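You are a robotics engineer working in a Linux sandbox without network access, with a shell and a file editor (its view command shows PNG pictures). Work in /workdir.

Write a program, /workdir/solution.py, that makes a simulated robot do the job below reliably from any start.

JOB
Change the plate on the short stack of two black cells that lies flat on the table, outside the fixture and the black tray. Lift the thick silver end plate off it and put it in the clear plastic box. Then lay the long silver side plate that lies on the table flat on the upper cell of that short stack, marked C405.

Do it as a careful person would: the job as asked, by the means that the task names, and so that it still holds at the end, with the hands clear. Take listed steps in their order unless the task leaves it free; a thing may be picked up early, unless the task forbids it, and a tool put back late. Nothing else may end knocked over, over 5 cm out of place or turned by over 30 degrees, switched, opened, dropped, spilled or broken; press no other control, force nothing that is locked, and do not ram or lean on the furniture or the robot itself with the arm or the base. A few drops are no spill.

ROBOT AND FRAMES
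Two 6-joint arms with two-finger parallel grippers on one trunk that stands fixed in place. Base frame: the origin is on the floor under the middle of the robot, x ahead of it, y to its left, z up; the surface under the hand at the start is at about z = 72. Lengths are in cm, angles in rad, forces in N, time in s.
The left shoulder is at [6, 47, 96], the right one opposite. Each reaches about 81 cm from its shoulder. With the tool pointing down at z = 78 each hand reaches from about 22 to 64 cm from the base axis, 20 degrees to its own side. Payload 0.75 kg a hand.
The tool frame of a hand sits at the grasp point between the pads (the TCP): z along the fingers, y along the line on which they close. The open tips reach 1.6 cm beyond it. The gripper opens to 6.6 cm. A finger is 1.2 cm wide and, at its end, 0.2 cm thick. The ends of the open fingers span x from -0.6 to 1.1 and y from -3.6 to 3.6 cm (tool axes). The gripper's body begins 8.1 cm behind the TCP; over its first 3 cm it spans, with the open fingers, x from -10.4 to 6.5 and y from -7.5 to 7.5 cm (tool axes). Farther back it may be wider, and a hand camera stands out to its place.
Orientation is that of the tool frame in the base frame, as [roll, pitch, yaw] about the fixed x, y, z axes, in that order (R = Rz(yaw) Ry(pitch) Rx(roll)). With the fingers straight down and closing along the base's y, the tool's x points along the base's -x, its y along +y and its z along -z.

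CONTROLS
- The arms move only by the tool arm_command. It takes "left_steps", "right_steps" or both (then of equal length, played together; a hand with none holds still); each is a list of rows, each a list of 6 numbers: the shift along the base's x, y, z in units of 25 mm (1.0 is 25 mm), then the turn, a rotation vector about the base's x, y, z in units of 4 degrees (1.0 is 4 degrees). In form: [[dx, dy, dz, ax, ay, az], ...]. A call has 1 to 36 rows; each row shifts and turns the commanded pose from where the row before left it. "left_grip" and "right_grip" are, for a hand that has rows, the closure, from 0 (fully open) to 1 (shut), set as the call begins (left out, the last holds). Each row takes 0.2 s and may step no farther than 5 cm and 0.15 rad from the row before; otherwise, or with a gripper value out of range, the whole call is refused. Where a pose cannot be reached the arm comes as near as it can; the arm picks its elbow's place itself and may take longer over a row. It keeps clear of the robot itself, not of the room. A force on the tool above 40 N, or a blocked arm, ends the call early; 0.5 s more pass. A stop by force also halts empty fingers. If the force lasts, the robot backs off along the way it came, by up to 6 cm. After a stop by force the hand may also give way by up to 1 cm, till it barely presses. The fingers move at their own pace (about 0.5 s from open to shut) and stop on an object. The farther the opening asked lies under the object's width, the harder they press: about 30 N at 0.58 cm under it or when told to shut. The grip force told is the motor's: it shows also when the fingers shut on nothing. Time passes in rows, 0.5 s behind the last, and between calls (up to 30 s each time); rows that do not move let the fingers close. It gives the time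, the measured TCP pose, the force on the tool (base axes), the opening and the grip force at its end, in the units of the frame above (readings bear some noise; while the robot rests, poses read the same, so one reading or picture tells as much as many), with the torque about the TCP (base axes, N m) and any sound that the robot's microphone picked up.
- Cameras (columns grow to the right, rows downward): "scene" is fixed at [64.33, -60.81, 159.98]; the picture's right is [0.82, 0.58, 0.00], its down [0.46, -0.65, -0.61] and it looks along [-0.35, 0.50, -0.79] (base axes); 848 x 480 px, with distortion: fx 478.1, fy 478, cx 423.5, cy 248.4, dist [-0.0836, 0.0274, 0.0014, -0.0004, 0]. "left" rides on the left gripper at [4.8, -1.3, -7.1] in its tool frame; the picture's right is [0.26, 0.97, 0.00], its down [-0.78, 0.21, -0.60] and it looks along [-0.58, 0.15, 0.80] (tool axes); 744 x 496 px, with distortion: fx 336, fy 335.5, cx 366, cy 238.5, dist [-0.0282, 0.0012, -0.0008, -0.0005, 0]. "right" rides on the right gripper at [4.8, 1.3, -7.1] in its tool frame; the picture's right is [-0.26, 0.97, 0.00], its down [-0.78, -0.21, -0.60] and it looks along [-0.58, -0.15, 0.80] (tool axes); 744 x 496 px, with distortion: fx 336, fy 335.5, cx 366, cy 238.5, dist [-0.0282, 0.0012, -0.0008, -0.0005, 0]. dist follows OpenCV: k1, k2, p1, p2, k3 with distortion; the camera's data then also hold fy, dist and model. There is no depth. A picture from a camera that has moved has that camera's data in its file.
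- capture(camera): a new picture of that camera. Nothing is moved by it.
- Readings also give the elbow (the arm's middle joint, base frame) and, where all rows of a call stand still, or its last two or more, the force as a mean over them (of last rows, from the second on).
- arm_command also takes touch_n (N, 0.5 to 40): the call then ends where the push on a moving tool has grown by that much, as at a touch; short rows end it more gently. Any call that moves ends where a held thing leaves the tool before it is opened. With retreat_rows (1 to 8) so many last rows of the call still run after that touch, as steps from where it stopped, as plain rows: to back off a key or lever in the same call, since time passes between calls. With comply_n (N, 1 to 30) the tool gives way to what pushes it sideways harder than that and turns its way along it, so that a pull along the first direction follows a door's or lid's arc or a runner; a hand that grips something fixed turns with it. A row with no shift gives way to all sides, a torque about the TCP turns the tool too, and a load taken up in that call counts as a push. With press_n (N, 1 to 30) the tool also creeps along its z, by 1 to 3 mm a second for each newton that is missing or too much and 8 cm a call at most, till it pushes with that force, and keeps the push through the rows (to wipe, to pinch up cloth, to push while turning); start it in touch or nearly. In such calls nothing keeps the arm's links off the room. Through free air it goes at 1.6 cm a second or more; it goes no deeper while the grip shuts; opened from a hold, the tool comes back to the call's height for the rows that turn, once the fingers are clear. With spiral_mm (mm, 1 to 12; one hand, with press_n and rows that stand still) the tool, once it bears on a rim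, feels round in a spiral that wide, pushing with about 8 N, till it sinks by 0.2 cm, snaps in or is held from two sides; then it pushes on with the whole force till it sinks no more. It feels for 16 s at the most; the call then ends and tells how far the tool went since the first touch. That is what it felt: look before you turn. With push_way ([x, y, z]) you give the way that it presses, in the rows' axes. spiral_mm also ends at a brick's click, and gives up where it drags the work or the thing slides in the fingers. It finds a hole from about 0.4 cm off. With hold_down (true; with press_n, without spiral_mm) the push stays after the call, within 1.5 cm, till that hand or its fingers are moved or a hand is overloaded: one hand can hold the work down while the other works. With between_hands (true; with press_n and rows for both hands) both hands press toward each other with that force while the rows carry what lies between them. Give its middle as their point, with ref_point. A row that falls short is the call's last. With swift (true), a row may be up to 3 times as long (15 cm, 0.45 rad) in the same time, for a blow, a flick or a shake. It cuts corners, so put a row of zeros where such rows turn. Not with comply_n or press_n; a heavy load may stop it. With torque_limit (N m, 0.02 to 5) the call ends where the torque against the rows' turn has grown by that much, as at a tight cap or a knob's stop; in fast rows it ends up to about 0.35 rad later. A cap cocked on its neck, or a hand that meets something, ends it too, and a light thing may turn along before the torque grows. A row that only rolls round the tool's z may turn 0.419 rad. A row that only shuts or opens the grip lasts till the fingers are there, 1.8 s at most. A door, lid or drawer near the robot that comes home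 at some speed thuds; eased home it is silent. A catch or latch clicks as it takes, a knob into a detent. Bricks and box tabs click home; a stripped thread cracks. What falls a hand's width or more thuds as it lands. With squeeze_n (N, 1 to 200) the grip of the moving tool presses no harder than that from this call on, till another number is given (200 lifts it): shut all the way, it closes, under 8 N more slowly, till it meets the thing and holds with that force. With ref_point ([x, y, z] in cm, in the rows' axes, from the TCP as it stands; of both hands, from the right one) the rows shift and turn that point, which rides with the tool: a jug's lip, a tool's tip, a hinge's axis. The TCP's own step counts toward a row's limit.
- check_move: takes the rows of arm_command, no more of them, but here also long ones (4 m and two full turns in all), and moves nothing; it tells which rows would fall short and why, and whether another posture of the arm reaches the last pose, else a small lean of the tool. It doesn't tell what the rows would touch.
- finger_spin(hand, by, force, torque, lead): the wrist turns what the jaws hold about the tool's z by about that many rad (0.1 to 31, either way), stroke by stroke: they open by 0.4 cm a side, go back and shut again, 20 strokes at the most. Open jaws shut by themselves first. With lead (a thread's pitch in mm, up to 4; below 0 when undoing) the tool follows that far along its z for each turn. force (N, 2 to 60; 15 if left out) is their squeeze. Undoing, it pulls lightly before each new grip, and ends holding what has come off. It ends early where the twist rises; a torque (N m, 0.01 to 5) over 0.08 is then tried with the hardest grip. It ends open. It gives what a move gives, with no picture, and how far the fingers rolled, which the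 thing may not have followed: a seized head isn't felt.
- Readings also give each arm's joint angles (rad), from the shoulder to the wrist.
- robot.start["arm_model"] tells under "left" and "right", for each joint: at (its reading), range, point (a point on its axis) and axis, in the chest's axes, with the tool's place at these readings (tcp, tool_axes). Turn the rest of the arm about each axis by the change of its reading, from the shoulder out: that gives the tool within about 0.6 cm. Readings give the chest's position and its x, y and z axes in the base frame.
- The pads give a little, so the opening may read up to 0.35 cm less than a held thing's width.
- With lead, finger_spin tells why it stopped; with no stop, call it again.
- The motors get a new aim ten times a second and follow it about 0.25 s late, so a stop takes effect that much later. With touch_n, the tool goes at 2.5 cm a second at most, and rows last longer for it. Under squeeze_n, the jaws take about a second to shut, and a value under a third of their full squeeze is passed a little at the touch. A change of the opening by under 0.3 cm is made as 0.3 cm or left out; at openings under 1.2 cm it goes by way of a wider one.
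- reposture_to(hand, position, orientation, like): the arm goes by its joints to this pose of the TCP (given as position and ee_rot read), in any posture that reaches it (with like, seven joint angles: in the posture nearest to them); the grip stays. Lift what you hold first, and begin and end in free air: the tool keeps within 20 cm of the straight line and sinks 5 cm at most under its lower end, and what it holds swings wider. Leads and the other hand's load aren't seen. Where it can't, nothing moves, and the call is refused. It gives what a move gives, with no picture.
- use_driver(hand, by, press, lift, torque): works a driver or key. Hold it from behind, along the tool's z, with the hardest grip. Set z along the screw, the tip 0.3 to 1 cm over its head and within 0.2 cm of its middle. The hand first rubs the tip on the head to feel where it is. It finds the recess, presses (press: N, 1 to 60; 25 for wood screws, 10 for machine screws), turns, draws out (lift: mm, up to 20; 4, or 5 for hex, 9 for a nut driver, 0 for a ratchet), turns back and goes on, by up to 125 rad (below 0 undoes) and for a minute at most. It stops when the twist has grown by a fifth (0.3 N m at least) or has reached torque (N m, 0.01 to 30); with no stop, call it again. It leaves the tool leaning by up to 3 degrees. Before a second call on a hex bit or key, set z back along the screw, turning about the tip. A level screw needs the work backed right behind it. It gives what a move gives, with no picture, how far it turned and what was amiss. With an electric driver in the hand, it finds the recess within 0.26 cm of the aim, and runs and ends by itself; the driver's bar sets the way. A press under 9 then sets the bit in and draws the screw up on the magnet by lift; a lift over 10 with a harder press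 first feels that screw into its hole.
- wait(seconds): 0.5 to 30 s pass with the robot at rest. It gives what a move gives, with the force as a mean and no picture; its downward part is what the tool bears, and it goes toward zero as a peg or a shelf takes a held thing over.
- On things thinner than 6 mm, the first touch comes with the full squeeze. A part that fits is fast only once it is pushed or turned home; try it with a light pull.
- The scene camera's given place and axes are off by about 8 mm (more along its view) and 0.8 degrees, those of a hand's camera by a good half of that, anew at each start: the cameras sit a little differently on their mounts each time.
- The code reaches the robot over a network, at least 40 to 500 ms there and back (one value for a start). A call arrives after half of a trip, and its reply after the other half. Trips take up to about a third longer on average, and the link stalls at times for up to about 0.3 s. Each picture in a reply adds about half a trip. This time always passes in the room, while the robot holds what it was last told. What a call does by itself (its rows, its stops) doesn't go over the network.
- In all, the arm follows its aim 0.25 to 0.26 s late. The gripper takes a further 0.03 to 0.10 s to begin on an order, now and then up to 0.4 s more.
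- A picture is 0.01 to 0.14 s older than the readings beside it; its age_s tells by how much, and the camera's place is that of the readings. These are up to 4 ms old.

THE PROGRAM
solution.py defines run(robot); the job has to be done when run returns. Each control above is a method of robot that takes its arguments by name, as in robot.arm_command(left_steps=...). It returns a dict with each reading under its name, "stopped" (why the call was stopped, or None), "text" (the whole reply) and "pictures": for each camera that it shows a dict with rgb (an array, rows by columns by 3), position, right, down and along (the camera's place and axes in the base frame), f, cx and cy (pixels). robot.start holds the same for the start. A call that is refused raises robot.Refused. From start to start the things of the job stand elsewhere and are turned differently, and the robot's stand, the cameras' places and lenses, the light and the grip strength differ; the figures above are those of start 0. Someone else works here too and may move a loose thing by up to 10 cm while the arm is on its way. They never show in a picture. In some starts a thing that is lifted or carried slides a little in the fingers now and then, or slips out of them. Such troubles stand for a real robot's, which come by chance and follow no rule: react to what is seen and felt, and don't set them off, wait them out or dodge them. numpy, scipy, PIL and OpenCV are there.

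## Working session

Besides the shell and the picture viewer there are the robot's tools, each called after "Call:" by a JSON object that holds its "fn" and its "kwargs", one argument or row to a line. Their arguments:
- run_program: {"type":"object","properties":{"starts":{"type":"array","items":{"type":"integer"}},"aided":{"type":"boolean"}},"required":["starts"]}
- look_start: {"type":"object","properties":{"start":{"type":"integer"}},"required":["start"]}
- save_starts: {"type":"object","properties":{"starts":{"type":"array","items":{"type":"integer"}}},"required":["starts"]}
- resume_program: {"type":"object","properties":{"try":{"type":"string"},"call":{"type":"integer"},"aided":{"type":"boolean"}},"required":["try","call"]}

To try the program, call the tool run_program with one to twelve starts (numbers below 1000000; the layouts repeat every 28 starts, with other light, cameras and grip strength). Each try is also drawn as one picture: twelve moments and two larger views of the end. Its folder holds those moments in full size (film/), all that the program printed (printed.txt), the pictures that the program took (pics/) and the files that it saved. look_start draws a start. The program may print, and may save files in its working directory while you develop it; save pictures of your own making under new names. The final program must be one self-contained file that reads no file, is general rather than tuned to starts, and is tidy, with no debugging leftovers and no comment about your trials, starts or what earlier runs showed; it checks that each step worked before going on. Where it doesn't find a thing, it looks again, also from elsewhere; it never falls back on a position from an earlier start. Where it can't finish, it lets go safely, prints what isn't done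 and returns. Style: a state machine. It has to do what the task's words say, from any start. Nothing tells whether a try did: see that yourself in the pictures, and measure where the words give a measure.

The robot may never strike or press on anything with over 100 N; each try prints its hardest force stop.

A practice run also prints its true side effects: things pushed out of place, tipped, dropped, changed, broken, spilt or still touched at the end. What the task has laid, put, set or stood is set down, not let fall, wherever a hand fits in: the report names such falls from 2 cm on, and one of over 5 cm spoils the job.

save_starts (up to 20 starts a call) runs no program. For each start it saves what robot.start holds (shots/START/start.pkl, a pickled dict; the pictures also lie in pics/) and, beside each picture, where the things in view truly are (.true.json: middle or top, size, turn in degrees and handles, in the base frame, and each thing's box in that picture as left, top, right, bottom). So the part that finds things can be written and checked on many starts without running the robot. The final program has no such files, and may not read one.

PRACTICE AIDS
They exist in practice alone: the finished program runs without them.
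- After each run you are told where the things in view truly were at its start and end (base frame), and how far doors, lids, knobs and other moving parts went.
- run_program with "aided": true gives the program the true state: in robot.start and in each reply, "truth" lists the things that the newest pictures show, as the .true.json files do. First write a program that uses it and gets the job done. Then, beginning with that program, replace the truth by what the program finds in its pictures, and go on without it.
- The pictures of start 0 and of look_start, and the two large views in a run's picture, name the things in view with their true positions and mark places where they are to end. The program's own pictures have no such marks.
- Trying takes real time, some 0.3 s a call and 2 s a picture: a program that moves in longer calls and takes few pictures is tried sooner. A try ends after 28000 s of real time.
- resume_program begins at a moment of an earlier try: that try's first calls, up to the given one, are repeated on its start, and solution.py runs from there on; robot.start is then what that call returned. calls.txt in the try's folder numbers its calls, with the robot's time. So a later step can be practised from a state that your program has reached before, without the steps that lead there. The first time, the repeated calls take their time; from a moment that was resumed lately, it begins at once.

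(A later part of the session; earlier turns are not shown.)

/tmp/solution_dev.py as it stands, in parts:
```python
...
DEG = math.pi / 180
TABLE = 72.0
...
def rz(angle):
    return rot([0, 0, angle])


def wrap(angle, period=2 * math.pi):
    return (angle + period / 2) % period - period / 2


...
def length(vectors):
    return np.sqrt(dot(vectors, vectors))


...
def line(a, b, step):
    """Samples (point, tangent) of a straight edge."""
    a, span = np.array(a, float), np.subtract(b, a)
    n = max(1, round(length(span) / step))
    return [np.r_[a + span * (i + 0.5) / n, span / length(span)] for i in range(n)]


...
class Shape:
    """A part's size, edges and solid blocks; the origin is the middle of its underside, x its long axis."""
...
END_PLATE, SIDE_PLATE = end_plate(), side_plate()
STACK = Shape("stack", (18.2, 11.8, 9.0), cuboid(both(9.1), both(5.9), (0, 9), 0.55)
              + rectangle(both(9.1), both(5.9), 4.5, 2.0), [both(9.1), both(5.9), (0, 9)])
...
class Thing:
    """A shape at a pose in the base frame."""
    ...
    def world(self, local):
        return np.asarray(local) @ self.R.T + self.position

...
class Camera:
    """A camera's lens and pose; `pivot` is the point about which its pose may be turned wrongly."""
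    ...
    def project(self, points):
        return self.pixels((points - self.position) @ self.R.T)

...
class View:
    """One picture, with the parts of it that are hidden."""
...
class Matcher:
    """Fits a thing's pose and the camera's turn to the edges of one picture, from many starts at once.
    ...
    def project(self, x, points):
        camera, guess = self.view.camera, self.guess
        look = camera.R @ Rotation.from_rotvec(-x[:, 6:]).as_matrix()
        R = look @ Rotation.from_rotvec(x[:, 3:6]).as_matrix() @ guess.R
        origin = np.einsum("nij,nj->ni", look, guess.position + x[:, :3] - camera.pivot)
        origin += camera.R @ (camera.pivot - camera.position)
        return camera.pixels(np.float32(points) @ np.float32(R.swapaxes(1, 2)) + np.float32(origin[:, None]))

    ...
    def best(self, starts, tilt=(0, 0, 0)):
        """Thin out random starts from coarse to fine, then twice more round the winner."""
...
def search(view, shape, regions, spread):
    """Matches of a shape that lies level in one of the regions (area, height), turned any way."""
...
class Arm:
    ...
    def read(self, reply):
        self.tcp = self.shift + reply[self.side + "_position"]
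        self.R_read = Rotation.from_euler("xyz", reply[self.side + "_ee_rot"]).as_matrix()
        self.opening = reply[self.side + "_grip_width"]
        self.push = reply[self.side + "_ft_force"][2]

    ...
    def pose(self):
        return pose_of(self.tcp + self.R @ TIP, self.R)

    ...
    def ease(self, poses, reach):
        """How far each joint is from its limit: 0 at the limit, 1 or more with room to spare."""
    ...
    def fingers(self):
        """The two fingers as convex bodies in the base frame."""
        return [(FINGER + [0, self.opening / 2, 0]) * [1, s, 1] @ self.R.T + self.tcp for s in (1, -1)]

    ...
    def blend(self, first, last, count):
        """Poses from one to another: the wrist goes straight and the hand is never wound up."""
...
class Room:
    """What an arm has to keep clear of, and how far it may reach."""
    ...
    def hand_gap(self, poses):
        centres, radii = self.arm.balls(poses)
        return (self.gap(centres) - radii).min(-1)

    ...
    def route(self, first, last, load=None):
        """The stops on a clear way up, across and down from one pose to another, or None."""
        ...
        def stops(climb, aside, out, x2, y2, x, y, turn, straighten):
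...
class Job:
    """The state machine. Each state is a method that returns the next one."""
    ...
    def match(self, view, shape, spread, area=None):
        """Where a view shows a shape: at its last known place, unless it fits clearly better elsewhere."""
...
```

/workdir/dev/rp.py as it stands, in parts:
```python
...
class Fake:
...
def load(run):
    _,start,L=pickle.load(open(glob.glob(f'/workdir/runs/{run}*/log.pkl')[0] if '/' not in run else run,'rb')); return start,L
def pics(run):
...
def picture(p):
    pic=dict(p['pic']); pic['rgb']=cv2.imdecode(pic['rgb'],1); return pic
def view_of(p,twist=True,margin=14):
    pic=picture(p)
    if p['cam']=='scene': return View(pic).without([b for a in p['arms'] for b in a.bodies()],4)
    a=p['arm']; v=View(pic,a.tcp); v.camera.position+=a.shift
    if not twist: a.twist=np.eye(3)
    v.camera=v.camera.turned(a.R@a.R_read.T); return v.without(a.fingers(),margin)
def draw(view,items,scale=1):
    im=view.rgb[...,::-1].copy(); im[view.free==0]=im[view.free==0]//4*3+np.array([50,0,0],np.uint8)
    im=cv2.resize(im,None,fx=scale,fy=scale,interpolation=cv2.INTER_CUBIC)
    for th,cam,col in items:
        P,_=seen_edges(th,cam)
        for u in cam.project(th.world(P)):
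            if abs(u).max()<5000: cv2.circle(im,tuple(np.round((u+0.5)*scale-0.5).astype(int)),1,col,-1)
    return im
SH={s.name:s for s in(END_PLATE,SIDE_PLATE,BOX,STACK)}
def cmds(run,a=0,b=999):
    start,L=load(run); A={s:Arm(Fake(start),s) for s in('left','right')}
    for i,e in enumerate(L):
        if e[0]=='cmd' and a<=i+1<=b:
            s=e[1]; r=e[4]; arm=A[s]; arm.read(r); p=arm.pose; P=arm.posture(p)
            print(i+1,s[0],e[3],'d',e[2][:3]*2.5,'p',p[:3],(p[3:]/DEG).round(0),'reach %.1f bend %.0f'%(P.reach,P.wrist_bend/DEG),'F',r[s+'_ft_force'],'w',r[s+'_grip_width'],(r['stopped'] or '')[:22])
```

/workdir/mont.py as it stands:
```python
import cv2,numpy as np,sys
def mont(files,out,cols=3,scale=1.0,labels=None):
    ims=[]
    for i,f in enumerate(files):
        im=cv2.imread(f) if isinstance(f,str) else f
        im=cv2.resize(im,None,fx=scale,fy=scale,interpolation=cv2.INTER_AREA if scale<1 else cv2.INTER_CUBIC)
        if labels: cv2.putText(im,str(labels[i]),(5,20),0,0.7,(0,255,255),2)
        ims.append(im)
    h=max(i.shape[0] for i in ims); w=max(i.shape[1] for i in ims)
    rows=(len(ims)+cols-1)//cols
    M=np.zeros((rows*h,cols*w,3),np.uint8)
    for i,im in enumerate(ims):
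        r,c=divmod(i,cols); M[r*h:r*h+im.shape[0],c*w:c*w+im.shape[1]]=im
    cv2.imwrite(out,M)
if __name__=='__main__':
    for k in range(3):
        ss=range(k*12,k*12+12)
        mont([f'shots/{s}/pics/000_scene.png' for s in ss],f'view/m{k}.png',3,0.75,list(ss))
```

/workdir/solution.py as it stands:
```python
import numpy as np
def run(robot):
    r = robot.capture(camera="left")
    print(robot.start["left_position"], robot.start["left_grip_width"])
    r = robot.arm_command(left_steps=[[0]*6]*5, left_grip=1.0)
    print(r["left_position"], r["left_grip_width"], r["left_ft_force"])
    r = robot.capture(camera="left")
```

View /tmp/v.png

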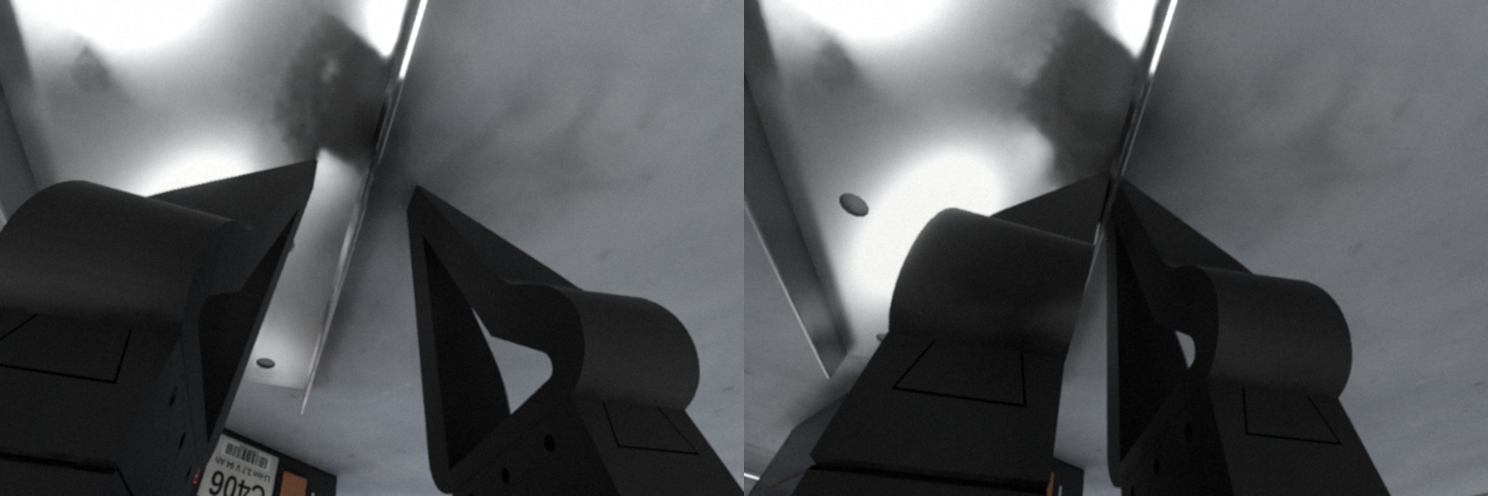

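```bash
cd /workdir; cp /tmp/solution_dev.py solution.py; python3 - <<'EOF'
import glob,re,numpy as np
for f in sorted(glob.glob('/workdir/runs/03[0-3]_start*/diag.txt')):
    st=None; side=None; out=[]
    L=open(f).read().split('\n')
    for i,l in enumerate(L):
        m=re.match(r'\[(\w+)\]',l)
        if m: st=m.group(1)
        m=re.match(r'\s+plan (\w+)',l)
        if m: side=m.group(1)[0]
        m=re.match(r'\s+#\d+ (end|side) plate',l)
        if m and st=='hover': part=m.group(1)[0]
        if 'lowered' in l and st=='grasp':
            z=float(re.search(r'\[([^\]]*)\]',l).group(1).split()[2]); out.append(f'{side}{part}{z:.1f}')
    print(f.split('/')[-2][4:].replace('start',''),' '.join(out[:9]),end=' | ')
EOF
cat > dev/st.py <<'EOF'
exec(open('/workdir/dev/rp.py').read())
def state(run,upto=None):
    """A Job as it stood after log entry `upto` (things from the following picture's record, or the last)."""
    start,L=load(run); job=Job(Fake(start)); upto=upto or len(L)
    P=[e for e in L[:upto+1] if e[0]=='pic'][-1]
    for a,x in zip(job.arms,P[4]): a.twist=x[2]; a.shift=x[4]; a.shoulder=a.shoulder+a.shift; a.read(start)
    for e in L[:upto]:
        if e[0]=='cmd': job.arms[e[1]=='right'].read(e[4])
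    job.things={SH[n]:Thing(SH[n],p,rz(y)) for n,(p,y) in P[6].items()}; job.shape=SH.get(P[8])
    job.button=job.things[STACK].position+[-2.9,49.8,8]
    return job
def ps(p): return f'{p[:3].round(1)} {(np.r_[wrap(p[3]), p[4:]] / DEG).round()}'
EOF
cat > /tmp/a.py <<'EOF'
exec(open('/workdir/dev/st.py').read())
cmds('033_start52',60,73)
job=state('033_start52'); arm=job.arms[1]; job.things[END_PLATE]=Thing(END_PLATE,[40.6,-28.5,72.4],rz(9*DEG))
room=job.room(arm); print(ps(arm.pose),room.hand_gap(arm.pose[None]),arm.ease(arm.pose,room.reach))
old=Room.way_cost
def wc(self,stops,load):
    r=old(self,stops,load); LOGS.append((r,stops)); return r
Room.way_cost=wc; LOGS=[]
rest = np.r_[arm.shift + [13, 24 * arm.outward, TABLE + 32], -75 * DEG * arm.outward, 0, 0]
print(room.route(arm.pose,rest))
(r,stops)=min(LOGS,key=lambda x:x[0][0]); print(r)
for a,b in zip(stops,stops[1:]):
    poses=arm.blend(a,b,9); print(ps(a),'>',ps(b)); print('   ',room.hand_gap(poses).round(1),arm.ease(poses,room.reach).min(-1).round(1),arm.ease(poses,room.reach).argmin(-1))
EOF
python3 /tmp/a.py
```

```text
12 re0.3 re0.2 ls-0.1 rs0.2 | 18 le0.3 re0.0 ls0.3 | 19 le0.1 le0.1 re0.1 ls-0.1 ls-0.4 ls0.4 | 2 le0.3 re-0.1 ls0.4 | 20 le0.6 re0.4 ls0.8 ls0.5 | 21 re-0.3 re-0.3 ls0.1 rs-0.1 | 22 re0.4 re0.4 re0.3 ls-0.2 rs0.3 | 23 re-0.3 re-0.4 ls0.3 ls1.4 ls0.4 ls0.1 | 24 le0.5 re-0.6 ls0.3 ls0.4 | 25 le0.2 le0.2 le0.2 re-0.0 ls0.3 | 26 re-0.3 ls-0.2 | 27 re1.1 le0.4 re0.3 ls0.2 ls0.3 | 28 re-0.1 re0.2 re0.1 ls0.2 rs0.1 | 29 re0.1 re0.4 ls0.0 | 30 le0.4 re-0.1 ls0.4 | 31 le0.3 le0.3 re0.7 ls0.5 ls0.3 | 32 le0.2 re0.5 ls0.3 | 33 le-0.3 re0.9 le0.2 re0.1 ls-0.2 | 34 re0.2 re0.2 ls-0.5 rs0.1 | 35 re0.1 ls-0.4 rs0.1 | 36 re0.2 ls-0.6 rs0.3 | 37 le0.7 le0.4 re0.2 ls0.9 ls0.4 | 38 le0.5 re-0.2 ls0.4 | 39 re0.6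 ls-0.0 ls-0.0 | 40 re0.2 re0.2 re0.1 re0.1 re0.1 ls-0.7 ls-0.2 ls-0.2 ls-0.1 | 41 re0.6 re-0.0 ls0.1 rs0.0 rs0.1 | 42 re-0.7 ls0.2 | 43 le0.2 re0.4 ls0.2 | 44 le-0.1 le-0.1 re0.7 ls-0.1 | 45 re0.5 ls0.1 ls0.7 | 46 le1.3 le-0.1 re0.4 ls-0.1 ls-0.1 ls-0.0 ls-0.1 ls-0.0 | 47 le-0.6 le-0.6 re0.9 ls-0.3 | 48 le0.4 re-0.1 ls0.7 ls0.2 | 49 re-0.5 ls0.9 | 50 re-0.2 re-0.3 ls0.2 rs-0.2 | 51 re0.3 re0.1 re0.1 ls0.3 rs-0.0 | 52 le0.4 re0.4 | 53 le0.6 le0.5 re0.4 ls0.4 | 54 re-0.0 ls1.1 rs-0.1 | 55 re0.0 re0.0 | 56 re0.1 re0.3 ls0.5 | 57 le1.1 le0.1 re0.3 ls0.4 ls0.1 | 58 le0.5 re1.6 re1.6 re1.7 re1.6 le0.5 re1.0 ls0.5 | 59 le0.3 le0.1 re0.2 ls-0.0 ls-0.0 | 60 le-0.2 re-0.2 ls-0.3 | 61 re-0.2 re-0.6 re-0.6 re-0.8 re-0.7 ls-0.4 | 62 re0.3 re0.3 re0.2 | 63 re-0.0 ls1.6 ls1.6 ls1.3 ls1.6 ls1.5 ls1.6 ls1.6 ls1.3 | 60 r 3 d [0.01 0.06 1.37] p [ 40.7  -28.83  92.26] [-174.   35.    2.] reach 52.5 bend 110 F [24.9, 10.1, -7.2] w 0.57 
62 r 2 d [-0.43  0.84 -0.  ] p [ 40.32 -28.21  92.37] [-174.   35.    2.] reach 52.4 bend 110 F [25.5, 9.4, -6.0] w 0.57 
63 r 11 d [  0.01  -0.83 -15.05] p [ 40.2  -28.77  79.28] [-173.   33.    1.] reach 49.3 bend 88 F [4.7, 2.9, 0.9] w 0.57 
64 r 3 d [ 0.2  -0.22 -1.97] p [ 39.95 -29.17  76.9 ] [-174.   36.    2.] reach 49.8 bend 89 F [-18.4, -8.3, -0.8] w 0.57 
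65 r 2 d [ 0.37  0.13 -2.08] p [ 40.1  -29.14  75.01] [-174.   36.    3.] reach 50.2 bend 88 F [-17.7, -7.4, 1.8] w 0.57 
66 r 1 d [ 0.2  0.1 -0.6] p [ 40.34 -29.05  74.34] [-174.   35.    2.] reach 50.3 bend 86 F [-18.1, -7.6, 1.4] w 0.57 
67 r 1 d [-0.02  0.02 -0.6 ] p [ 40.63 -28.93  73.92] [-174.   35.    2.] reach 50.3 bend 85 F [-9.3, -4.0, 2.2] w 0.57 
68 r 1 d [-0.28 -0.09 -0.6 ] p [ 40.42 -28.97  73.34] [-174.   35.    2.] reach 50.4 bend 85 F [-10.9, -4.2, 3.4] w 0.6 
69 r 1 d [-0.09 -0.06 -0.6 ] p [ 40.4  -29.01  73.02] [-174.   35.    2.] reach 50.4 bend 85 F [-5.2, -2.1, 5.1] w 0.57 
70 r 1 d [-0.07 -0.02 -0.6 ] p [ 40.42 -29.04  72.87] [-173.   35.    2.] reach 50.4 bend 85 F [-15.8, -7.5, 14.2] w 0.6 
71 r 4 d [0. 0. 0.] p [ 40.49 -29.21  72.9 ] [-174.   35.    2.] reach 50.4 bend 85 F [-14.9, -8.8, 15.6] w 1.93 
72 r 5 d [0.  0.  6.5] p [ 40.12 -29.31  77.21] [-175.   37.    3.] reach 50.4 bend 91 F [17.9, 7.2, -10.0] w 2.0 
73 r 4 d [0. 0. 0.] p [ 40.01 -29.26  77.33] [-175.   37.    3.] reach 50.3 bend 91 F [10.9, 5.0, -7.6] w 6.58 
[ 38.9 -30.2  77.3] [-172.   37.    1.] [2.52] [1.69 6.27 4.27 6.44 3.71 6.09 0.24 6.1 ]
None
(np.float64(30.689629794301243), np.False_)
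[ 38.9 -30.2  77.3] [-172.   37.    1.] > [ 31.6 -23.5 103.9] [-172.   37.    1.]
    [ 2.5  2.8  3.5  4.8  6.2  8.7 11.7 14.8 18.1] [ 0.2  0.4  0.5  0.7  0.8  1.   0.8  0.2 -0.4] [6 6 6 6 6 6 4 4 4]
[ 31.6 -23.5 103.9] [-172.   37.    1.] > [ 23.7 -25.4 102.9] [172.   0.   0.]
    [18.1 17.6 17.2 17.  16.8 16.8 16.8 17.1 17.5] [-0.4  0.4  1.2  1.9  2.5  2.8  3.1  3.3  3.6] [4 4 4 4 0 0 0 0 0]
[ 23.7 -25.4 102.9] [172.   0.   0.] > [ 11.9 -24.9 103.9] [75.  0.  0.]
    [17.5 16.3 14.5 13.3 12.4 11.6 11.4 11.8 12.4] [3.6 3.7 3.8 3.7 3.6 3.4 3.2 3.  2.8] [0 0 0 7 7 7 7 7 7]
```

```bash
cd /workdir; cat > /tmp/a.py <<'EOF'
exec(open('/workdir/dev/rp.py').read())
P=pics('033_start56'); ims=[]
for p in [q for q in P if q['cam']=='left' and q['state']=='hover'][:1]:
    v=view_of(p); a=p['arm']; im=v.rgb[...,::-1].copy(); im=(255*(im/255.)**0.55).astype(np.uint8); im=cv2.resize(im,None,fx=2,fy=2,interpolation=cv2.INTER_CUBIC)
    for F in a.fingers():
        for i,u in enumerate(v.camera.project(F)):
            u=tuple(np.round(u*2+0.5).astype(int)); cv2.circle(im,u,3,(0,0,255),-1); cv2.putText(im,str(i),u,0,0.5,(0,255,255),1)
    cv2.imwrite('/tmp/v.png',im[200:])
EOF
python3 /tmp/a.py
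```

```text
(no output)
```

View /tmp/v.png

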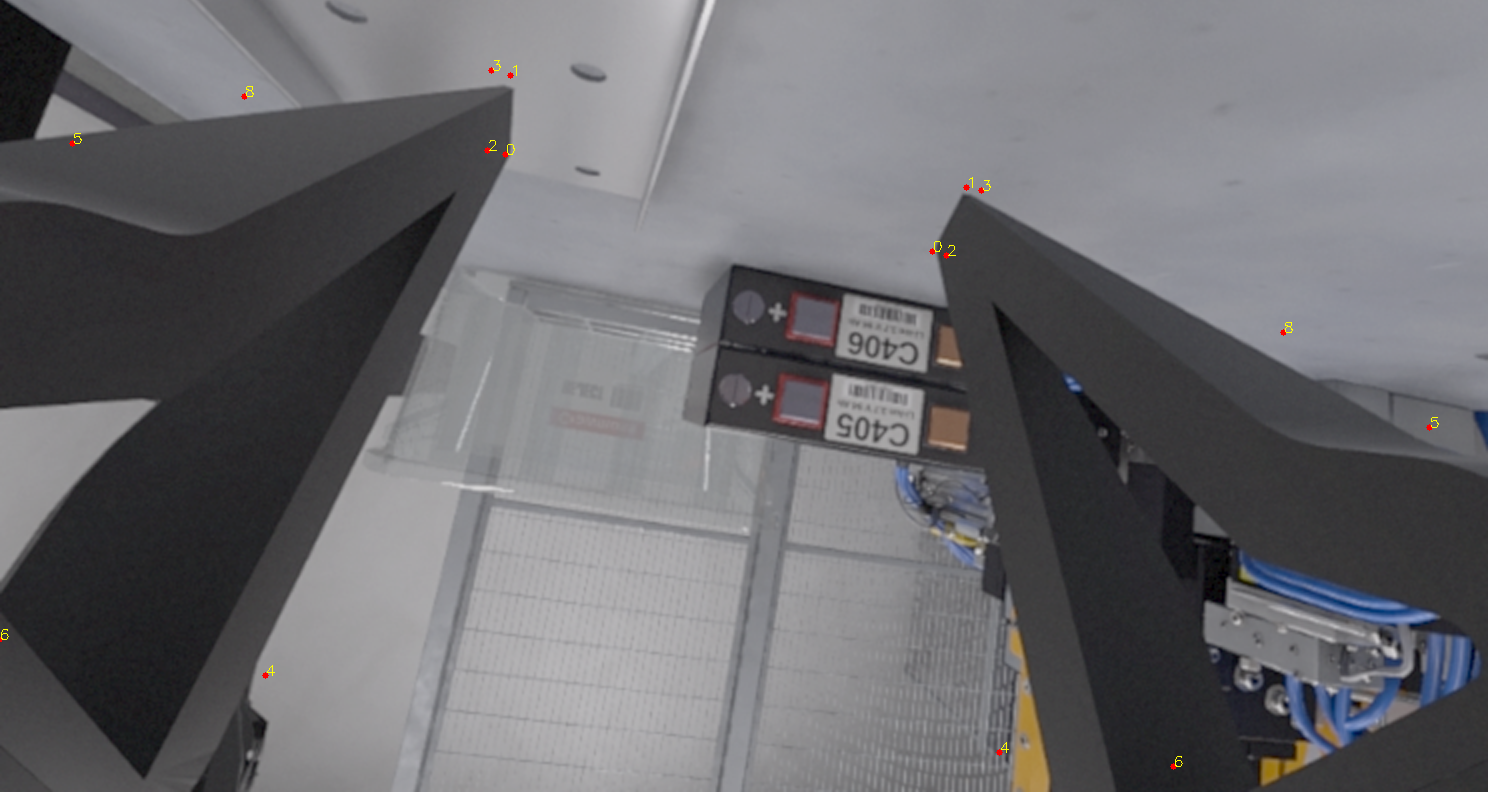

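```bash
cd /workdir; cat > dev/fg1.py <<'EOF'
exec(open('/workdir/dev/rp.py').read())
import os
from scipy.optimize import least_squares
from scipy.sparse import lil_matrix
def collect():
    out=[]
    for d in sorted(glob.glob('/workdir/runs/03[0-3]_start*')):
        run=os.path.basename(d); n={'left':0,'right':0}
        for p in pics(d+'/log.pkl'):
            if p['cam']!='scene' and p['state'] in('hover','approach') and n[p['cam']]<2 and p['arm'].opening>6.4:
                n[p['cam']]+=1; a=p['arm']; out.append(dict(run=run,cam=p['cam'],state=p['state'],pic=p['pic'],tcp=a.tcp-a.shift,R=a.R_read,opening=a.opening))
    return out
if not os.path.exists('/tmp/fg.pkl'): pickle.dump(collect(),open('/tmp/fg.pkl','wb'))
D=pickle.load(open('/tmp/fg.pkl','rb'))
def segs(V): # A(outer tip) C(outer far) A2(inner tip top) B(tip bottom) D(lower far)
    return [(V[0],V[1]),(V[2],V[3]),(V[3],V[4])]
def shape_of(V,opening=6.6,step=0.15):
    E=[]
    for s in(1,-1):
        for a,b in segs(V): E+=line((a+[0,opening/2,0])*[1,s,1],(b+[0,opening/2,0])*[1,s,1],step)
    return Shape('fingers',(1,1,1),E,[])
V0=np.array([[1.0,0.15,1.6],[2.2,1.9,-2.6],[1.0,0,1.6],[-0.15,0,1.6],[-2.2,0.55,-3.2]])
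SP=np.r_[0.4,0.4,0.4,np.radians([0.5,0.5,0.5,0,0,0])]
def fit(d,V,sp=SP,n=600):
    v=View(picture(d),d['tcp']); m=Matcher(v,Thing(shape_of(V),d['tcp'],d['R']),sp).best(n)
    return v,m,np.r_[(m.thing.position-d['tcp'])@d['R'],Rotation.from_matrix(d['R'].T@m.thing.R).as_rotvec()]
if __name__=='__main__':
    print(len(D)); ims=[]
    for d in D[:16]:
        t=time.time(); v,m,x=fit(d,V0); print(d['run'],d['cam'],d['state'],'q%.2f s%.2f'%(m.quality,m.share),x[:3],x[3:]/DEG,'%.2fs'%(time.time()-t))
        ims.append(draw(v,[(m.thing,v.camera,(0,255,0))])[110:])
    cv2.imwrite('/tmp/v.png',np.vstack([np.hstack(ims[i:i+2]) for i in (0,2)]))
EOF
python3 dev/fg1.py
```

```text
190
030_start12 right approach q0.50 s1.00 [ 0.19 -0.09 -0.73] [ 0.93  3.67 -0.05] 0.13s
030_start12 right hover q0.55 s1.00 [-0.15 -0.03 -0.51] [0.93 3.35 0.13] 0.12s
030_start12 left approach q0.49 s0.99 [-0.15 -0.11 -0.74] [ 0.29 -0.82  0.58] 0.11s
030_start12 left hover q0.50 s0.99 [-0.08 -0.09 -0.81] [ 0.28 -0.96  0.43] 0.11s
030_start18 left approach q0.36 s0.97 [ 0.06 -0.73 -0.6 ] [ 0.43 -0.68  0.29] 0.11s
030_start18 left hover q0.39 s0.97 [ 0.07 -0.73 -0.56] [ 0.68 -0.64  0.09] 0.11s
030_start18 right approach q0.45 s1.00 [-0.06 -0.05 -0.98] [ 0.2  -1.32  0.05] 0.11s
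030_start18 right hover q0.47 s1.00 [-0.07 -0.02 -1.02] [ 0.14 -1.37 -0.06] 0.12s
030_start19 left approach q0.36 s1.00 [ 0.15 -1.1   1.28] [-1.32  0.2  -1.55] 0.11s
030_start19 left hover q0.51 s0.95 [ 1.2  -0.35 -0.9 ] [ 0.74 -1.62  0.4 ] 0.11s
030_start19 right approach q0.51 s1.00 [-0.04 -0.07 -0.44] [-0.36 -0.89 -0.03] 0.11s
030_start19 right hover q0.47 s1.00 [-0.06 -0.06 -0.72] [-0.33 -0.6   0.1 ] 0.12s
030_start2 left approach q0.47 s0.96 [ 0.34  0.1  -1.37] [ 0.3  -1.58  0.12] 0.11s
030_start2 left hover q0.50 s1.00 [ 0.29  0.42 -0.12] [ 0.38 -1.79  0.04] 0.11s
030_start2 right approach q0.45 s1.00 [ 0.06 -0.29 -1.01] [-0.18 -1.33  0.03] 0.10s
030_start2 right hover q0.58 s1.00 [ 0.02 -0.31 -1.04] [ 1.09  4.03 -0.  ] 0.10s
```

View /tmp/v.png

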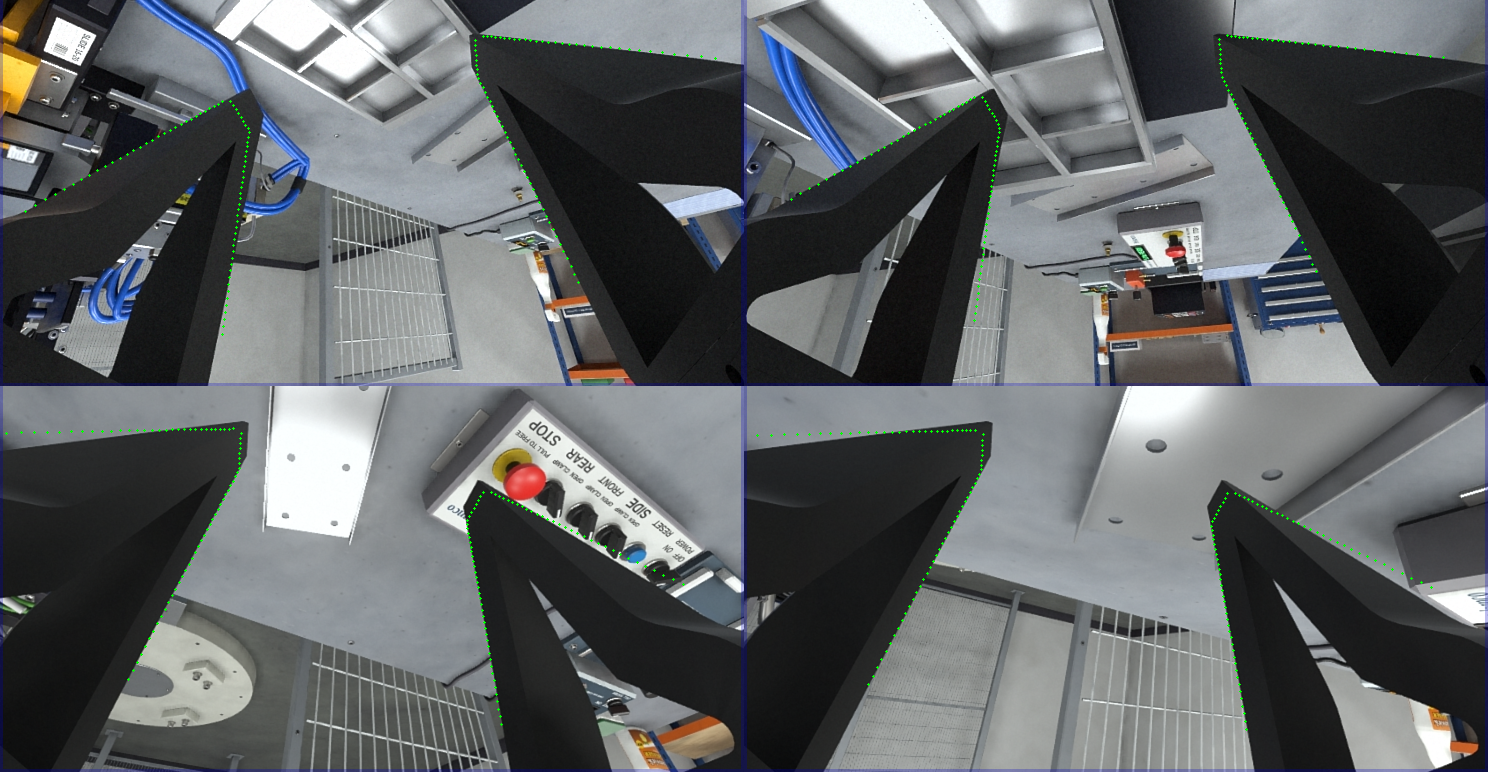

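```bash
cd /workdir; cat > dev/fg2.py <<'EOF'
exec(open('/workdir/dev/fg1.py').read().split("if __name__")[0])
from scipy.ndimage import map_coordinates
def unpack(q): return np.array([[q[0],q[1],q[2]],[q[3],q[4],-2.6],[q[5],q[6],q[7]],[q[8],q[9],q[10]],[q[11],q[12],-3.2]])
q0=np.array([1.0,0.15,1.6,2.2,1.9,1.0,0,1.6,-0.15,0,1.6,-2.2,0.55]); sq=np.array([.2,.2,.15,1,1,.1,.05,.1,.3,.1,.2,1,1])
def toolcam(d):
    c=View(picture(d),d['tcp']).camera
    return Camera(c.lens,(c.position-d['tcp'])@d['R'],c.R@d['R'],np.zeros(3))
def dist(cam,V,x,k,uv):
    s=1 if k<3 else -1; a,b=segs(V)[k%3]; P=(np.linspace(a,b,2)+[0,3.3,0])*[1,s,1]
    P=(P@rot(x[3:]).T+x[:3]-cam.position)@cam.R.T; n=np.cross(P[0],P[1]); n/=np.hypot(n[0],n[1])
    return 336*(uv@n[:2]+n[2])
def undist(cam,px):
    fx,fy,cx,cy,*k=cam.lens
    return cv2.undistortPoints(np.array(px,float)[:,None],np.array([[fx,0,cx],[0,fy,cy],[0,0,1]]),np.array(k))[:,0]
d=[d for d in D if d['run']=='033_start56' and d['cam']=='left' and d['state']=='hover'][0]; cam=toolcam(d)
H={3:[(500,88),(0,142)],4:[(511,92),(509,148)],5:[(505,158),(258,655)],0:[(972,197),(1400,420)],1:[(965,197),(940,251)],2:[(940,258),(1046,765)]}
H={k:undist(cam,(np.array(v)+[0,200])/2-0.25) for k,v in H.items()}
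r=least_squares(lambda z:np.r_[np.concatenate([dist(cam,unpack(z[:13]),z[13:],k,uv) for k,uv in H.items()]),(z[:13]-q0)/sq,z[13:]/SP[:6]],np.r_[q0,np.zeros(6)])
q=r.x[:13]; print(unpack(q),r.x[13:])
for d in D: d['tc']=toolcam(d)
for it in range(3):
    V=unpack(q); obs=[]; X={}
    for d in D:
        v,m,x=fit(d,V,n=1500); d['q']=m.quality; d['x']=x
        if m.quality<0.55: continue
        g=cv2.GaussianBlur(v.image[...,0],(0,0),0.8); key=(d['run'],d['cam']); X.setdefault(key,[]).append(x)
        for k in range(6):
            a,b=segs(V)[k%3]; t=np.linspace(0.12,0.88,4) if k%3==1 else np.linspace(0.04,1,14)
            W=lambda t:v.camera.project(m.thing.world((a+(b-a)*t[:,None]+[0,3.3,0])*[1,1 if k<3 else -1,1]))
            p=W(t); w=W(t+0.01)-p; n=w[:,::-1]*[1,-1]/length(w)[:,None]; o=np.arange(-4,4.01,0.1)
            S=p[:,None]+o[:,None]*n[:,None]; I=map_coordinates(g,[S[...,1],S[...,0]],order=3,mode='nearest',prefilter=False); G=abs(np.gradient(I,axis=1))*10
            j=G.argmax(1); ok=(G.max(1)>6)&(j>0)&(j<len(o)-1)&(p[:,0]>8)&(p[:,0]<735)&(p[:,1]<488)
            if ok.any(): obs.append((key,d['tc'],k,undist(v.camera,S[np.arange(len(t)),j][ok])))
    keys=list(X); ix={k:13+6*i for i,k in enumerate(keys)}
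    def f(z):
        V=unpack(z[:13]); return np.r_[np.concatenate([dist(c,V,z[ix[key]:ix[key]+6],k,uv) for key,c,k,uv in obs])/0.7,(z[:13]-q0)/sq*0.3,z[13:]/np.tile(SP[:6]*0.7,len(keys))]
    n=sum(len(o[3]) for o in obs); N=13+6*len(keys); J=lil_matrix((n+N,N),dtype=int); i=0
    for key,c,k,uv in obs: J[i:i+len(uv),:13]=1; J[i:i+len(uv),ix[key]:ix[key]+6]=1; i+=len(uv)
    for j in range(N): J[n+j,j]=1
    r=least_squares(f,np.r_[q,np.concatenate([np.median(X[k],0) for k in keys])],jac_sparsity=J,loss='soft_l1',f_scale=1.5,max_nfev=40,x_scale='jac'); q=r.x[:13]; Z=r.x[13:].reshape(-1,6)
    print(it,len(keys),'q',np.percentile([d['q'] for d in D],[5,25,50,75]),'res',np.median(abs(r.fun[:n]))*0.7,'\n',unpack(q).round(3).tolist(),'\nmean',Z.mean(0)/[1,1,1,DEG,DEG,DEG],'sd',Z.std(0)/[1,1,1,DEG,DEG,DEG],flush=True)
pickle.dump((unpack(q),dict(zip(keys,Z))),open('/tmp/fgV.pkl','wb'))
print(dict(zip(keys,Z)).get(('033_start63','left')),dict(zip(keys,Z)).get(('033_start58','right')))
EOF
time python3 dev/fg2.py
```

```text
[[ 0.95  0.11  1.59]
 [ 2.03  1.33 -2.6 ]
 [ 1.    0.01  1.62]
 [-0.04 -0.    1.55]
 [-1.67  0.41 -3.2 ]] [ 0.02  0.06  0.03  0.   -0.   -0.01]
0 95 q [0.66 0.71 0.74 0.79] res 0.34720738910516946 
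 [[-2.138, 12.271, 0.434], [-1.505, 13.503, -2.6], [1.045, 5.217, 15.203], [-7.711, 5.265, 15.406], [-14.329, 7.067, -3.2]] 
mean [-0.21 -0.13 -0.04  0.04 -0.01 -0.02] sd [1.01 2.01 1.28 0.35 0.31 0.48]
1 63 q [0.3  0.48 0.55 0.6 ] res 0.26423490374095504 
 [[1.0, 0.15, 1.6], [2.2, 1.9, -2.6], [0.956, 2.084, 6.57], [-2.714, 1.956, 6.469], [-6.285, 2.956, -3.2]] 
mean [-0.   -0.02  0.03 -0.02 -0.05  0.06] sd [0.46 0.51 0.58 0.52 0.58 0.72]
2 34 q [0.45 0.5  0.52 0.55] res 0.29709719850158134 
 [[0.581, 1.039, 1.701], [1.667, 2.904, -2.6], [1.07, 2.006, 6.52], [-3.169, 2.111, 6.896], [-7.143, 3.276, -3.2]] 
mean [-0.03 -0.02  0.06  0.07  0.02  0.19] sd [0.67 0.71 0.8  0.29 0.35 0.52]
[-1.23  0.85  2.2   0.    0.   -0.  ] None
real	3m49.712s
user	6m20.077s
sys	0m1.662s
```

```bash
cd /workdir; python3 - <<'EOF'
s=open('/workdir/dev/fg2.py').read()
s=s.replace("np.concatenate([dist(c,V,z[ix[key]:ix[key]+6],k,uv) for key,c,k,uv in obs])/0.7,(z[:13]-q0)/sq*0.3","rob(np.concatenate([dist(c,V,z[ix[key]:ix[key]+6],k,uv) for key,c,k,uv in obs])/1.0),(z[:13]-q1)/sq*10")
s=s.replace("loss='soft_l1',f_scale=1.5,max_nfev=40,x_scale='jac'","max_nfev=25")
s=s.replace("for d in D: d['tc']","q1=q.copy()\ndef rob(r): return np.sign(r)*np.sqrt(2*np.log1p(r*r/2))\nfor d in D: d['tc']").replace("range(3):\n    V","range(2):\n    V")
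open('/workdir/dev/fg2.py','w').write(s)
EOF
time python3 dev/fg2.py
```

```text
[[ 0.95  0.11  1.59]
 [ 2.03  1.33 -2.6 ]
 [ 1.    0.01  1.62]
 [-0.04 -0.    1.55]
 [-1.67  0.41 -3.2 ]] [ 0.02  0.06  0.03  0.   -0.   -0.01]
0 95 q [0.66 0.71 0.74 0.79] res 0.3841467136638065 
 [[0.939, 0.194, 1.606], [1.768, 2.062, -2.6], [0.998, 0.016, 1.609], [-0.05, 0.007, 1.58], [-1.802, 0.494, -3.2]] 
mean [-0.07 -0.05  0.03  0.04  0.    0.  ] sd [0.41 0.29 0.51 0.24 0.25 0.38]
1 95 q [0.69 0.74 0.76 0.8 ] res 0.3873754967188196 
 [[0.938, 0.197, 1.607], [1.761, 2.096, -2.6], [0.998, 0.017, 1.607], [-0.05, 0.009, 1.582], [-1.811, 0.502, -3.2]] 
mean [-0.07 -0.06  0.03  0.04  0.   -0.01] sd [0.4  0.28 0.5  0.24 0.25 0.41]
[-0.85  0.04  1.48  0.   -0.01  0.  ] [-0.82  0.11  0.32  0.   -0.    0.02]
real	2m5.214s
user	3m13.132s
sys	0m0.793s
```

```bash
cd /workdir; cat > /tmp/a.py <<'EOF'
exec(open('/workdir/dev/fg1.py').read().split("if __name__")[0])
import re
V=np.array([[0.94,0.2,1.6],[1.76,2.1,-2.6],[1.0,0.02,1.6],[-0.05,0.01,1.58],[-1.81,0.5,-3.2]]); _,Z=pickle.load(open('/tmp/fgV.pkl','rb'))
SP=np.r_[0.5,0.5,0.6,np.radians([0.4,0.4,0.4,0,0,0])]
E=[];Q=[]
for d in D:
    v,m,x=fit(d,V,SP,1500); e=x[:3]-Z[d['run'],d['cam']][:3]; E.append(e); Q.append(m.quality)
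    if abs(e).max()>0.2 or m.quality<0.62: print(d['run'],d['cam'],d['state'],'q%.2f'%m.quality,x[:3],e)
print(np.std(E,0),np.mean(E,0),np.percentile(Q,[0,5,50]))
rows=[]
for f in sorted(glob.glob('/workdir/runs/03[0-3]_start*/diag.txt')):
    run=f.split('/')[-2]; st=None
    for l in open(f):
        m=re.match(r'\[(\w+)\]',l)
        if m: st=m.group(1)
        m=re.match(r'\s+plan (\w+).*?pick \[[^\]]*\] \[([^\]]*)\]',l)
        if m: side=m.group(1); lean=float(m.group(2).split()[1])*DEG
        m=re.match(r'\s+#\d+ (end|side) plate',l)
        if m and st=='hover': part=m.group(1)
        if 'lowered' in l and st=='grasp' and (run,side) in Z:
            z=float(re.search(r'\[([^\]]*)\]',l).group(1).split()[2]); x=Z[run,side]
            rows.append((part=='end',z,x[2]*math.cos(lean)+x[0]*math.sin(lean),lean/DEG,int(run.split('start')[1])))
rows=np.array(rows)
for e in(0,1):
    r=rows[rows[:,0]==e]; res=r[:,1]-r[:,2]; print(e,len(r),'before',r[:,1].mean().round(2),r[:,1].std().round(2),'after',np.median(res).round(2),res.std().round(2),np.percentile(res,[2,16,84,98]),r[abs(res-np.median(res))>0.45][:,1:].tolist())
EOF
python3 /tmp/a.py | cut -c1-900
```

```text
030_start12 right approach q0.73 [-0.04 -0.06  0.38] [ 0.2  -0.01  0.15]
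030_start20 left hover q0.75 [-0.12 -0.02  0.02] [ 0.21 -0.3  -0.7 ]
030_start25 right approach q0.83 [ 0.51 -0.06 -0.05] [-0.04  0.03  0.2 ]
030_start27 right hover q0.74 [-0.58  0.65 -0.22] [ 0.28  0.35 -0.82]
031_start30 left hover q0.70 [-0.33  0.11  0.41] [-0.18  0.25  0.52]
031_start32 left hover q0.76 [ 0.33  0.21 -0.58] [ 0.24 -0.22 -0.44]
031_start37 left approach q0.81 [-0.38  0.33  0.72] [-0.25  0.31  0.68]
031_start37 left hover q0.74 [-0.32  0.37  0.74] [-0.2   0.35  0.71]
031_start38 left approach q0.70 [ 0.21 -0.58 -0.59] [ 0.2  -0.35 -0.78]
032_start43 right hover q0.75 [-0.01  0.52 -0.44] [ 0.25  0.34 -0.86]
032_start44 left approach q0.69 [-0.19  0.43 -0.13] [-0.17  0.33  0.6 ]
032_start44 right approach q0.70 [ 0.59  0.31 -0.18] [ 0.24  0.35 -0.73]
032_start47 right hover q0.74 [0.13 0.16 0.16] [ 0.25  0.37 -0.85]
032_start48 left hover q0.68 [-0.39  0.02 -0.08] [ 0.26 -0.33 -0.68]
032_start49 left hover q0.71 [ 0.39 -0.3  -0.03] [ 0.26 -0.28 -0.85]
032_start51 left hover q0.71 [ 0.07 -0.3  -0.47] [ 0.24 -0.36 -0.77]
033_start52 left approach q0.71 [ 0.12 -0.14 -0.33] [ 0.26 -0.36 -0.73]
033_start56 right approach q0.70 [-0.84 -0.2   0.62] [-0.13  0.03 -0.26]
033_start58 left hover q0.73 [-0.43  0.02  0.69] [-0.24  0.36  0.76]
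033_start58 right approach q0.67 [-0.37 -0.15 -0.93] [ 0.44 -0.26 -1.24]
033_start58 right hover q0.75 [-1.06 -0.2   1.04] [-0.24 -0.32  0.72]
[0.09 0.1  0.24] [ 0.01  0.   -0.04] [0.62 0.69 0.76]
0 93 before 0.35 0.59 after 0.12 0.19 [-0.22  0.04  0.26  0.71] [[1.4, 0.21337442916834784, -0.0, 23.0], [0.4, -0.18270311623936136, 45.0, 30.0], [0.9, 0.038188945535280086, -0.0, 37.0], [0.1, 0.43917176272179403, -0.0, 45.0], [0.5, -0.18569872637680893, 45.0, 58.0]]
1 116 before 0.22 0.47 after 0.16 0.39 [-0.07  0.05  0.36  1.81] [[1.1, 0.08116202200936606, 29.999999999999996, 27.0], [0.9, -0.012518307495387515, 35.0, 33.0], [0.7, -0.03979822583289511, 35.0, 37.0], [0.6, -0.11267247035412153, 40.0, 41.0], [1.3, -0.20774347093686343, 29.999999999999996, 46.0], [1.1, -0.05617918431943958, 40.0, 57.0], [0.5, -0.17764448508628983, 40.0, 58.0], [1.6, -0.2095964564956081, 35.0, 58.0], [1.6, -0.2095964564956081, 35.0, 58.0], [1.7, -0.2095964564956081, 35.0, 58.0], [1.6, -0.2095964564956081, 35.0, 58.0], [0.5, -0.16823826199959127, 35.0, 58.0], [1.0, -0.2095964564956081, 35.0, 58.0]]
```

```bash
cd /workdir; cat > /tmp/a.py <<'EOF'
exec(open('/workdir/dev/fg1.py').read().split("if __name__")[0])
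V=np.array([[0.94,0.2,1.6],[1.76,2.1,-2.6],[1.0,0.02,1.6],[-0.05,0.01,1.58],[-1.81,0.5,-3.2]]); _,Z=pickle.load(open('/tmp/fgV.pkl','rb'))
SP=np.r_[0.5,0.5,0.6,np.radians([0.4,0.4,0.4,0,0,0])]; ims=[]
for d in D:
    if (d['run'],d['cam'],d['state']) in [('032_start47','right','hover'),('031_start37','left','hover'),('033_start58','right','hover'),('032_start49','left','hover')]:
        v,m,x=fit(d,V,SP,1500); z=Z[d['run'],d['cam']]; th=Thing(m.thing.shape,d['tcp']+d['R']@z[:3],d['R']@rot(z[3:]))
        m2=Matcher(v,th,SP/8).best(100); print(d['run'],m.quality,m2.quality,x[3:]/DEG,z[3:]/DEG)
        v.rgb=(255*(v.rgb/255.)**0.6).astype(np.uint8)
        ims.append(draw(v,[(m.thing,v.camera,(0,0,255)),(th,v.camera,(0,255,0))])[110:])
cv2.imwrite('/tmp/v.png',np.vstack([np.hstack(ims[i:i+2]) for i in (0,2)]))
EOF
python3 /tmp/a.py
```

```text
031_start37 0.7378584014044868 0.7088274425930448 [-0.31 -0.43 -0.41] [-0.06 -0.34 -1.5 ]
032_start47 0.7412421438429091 0.7121361096700033 [-0.04  0.27  0.73] [-0.15  0.37 -0.37]
032_start49 0.7063835461934408 0.7115326457553439 [-0.16  0.18 -1.12] [ 0.12  0.08 -0.02]
033_start58 0.7502887513902452 0.6428354051378038 [-0.09 -0.09 -0.19] [ 0.03 -0.17  1.3 ]
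```

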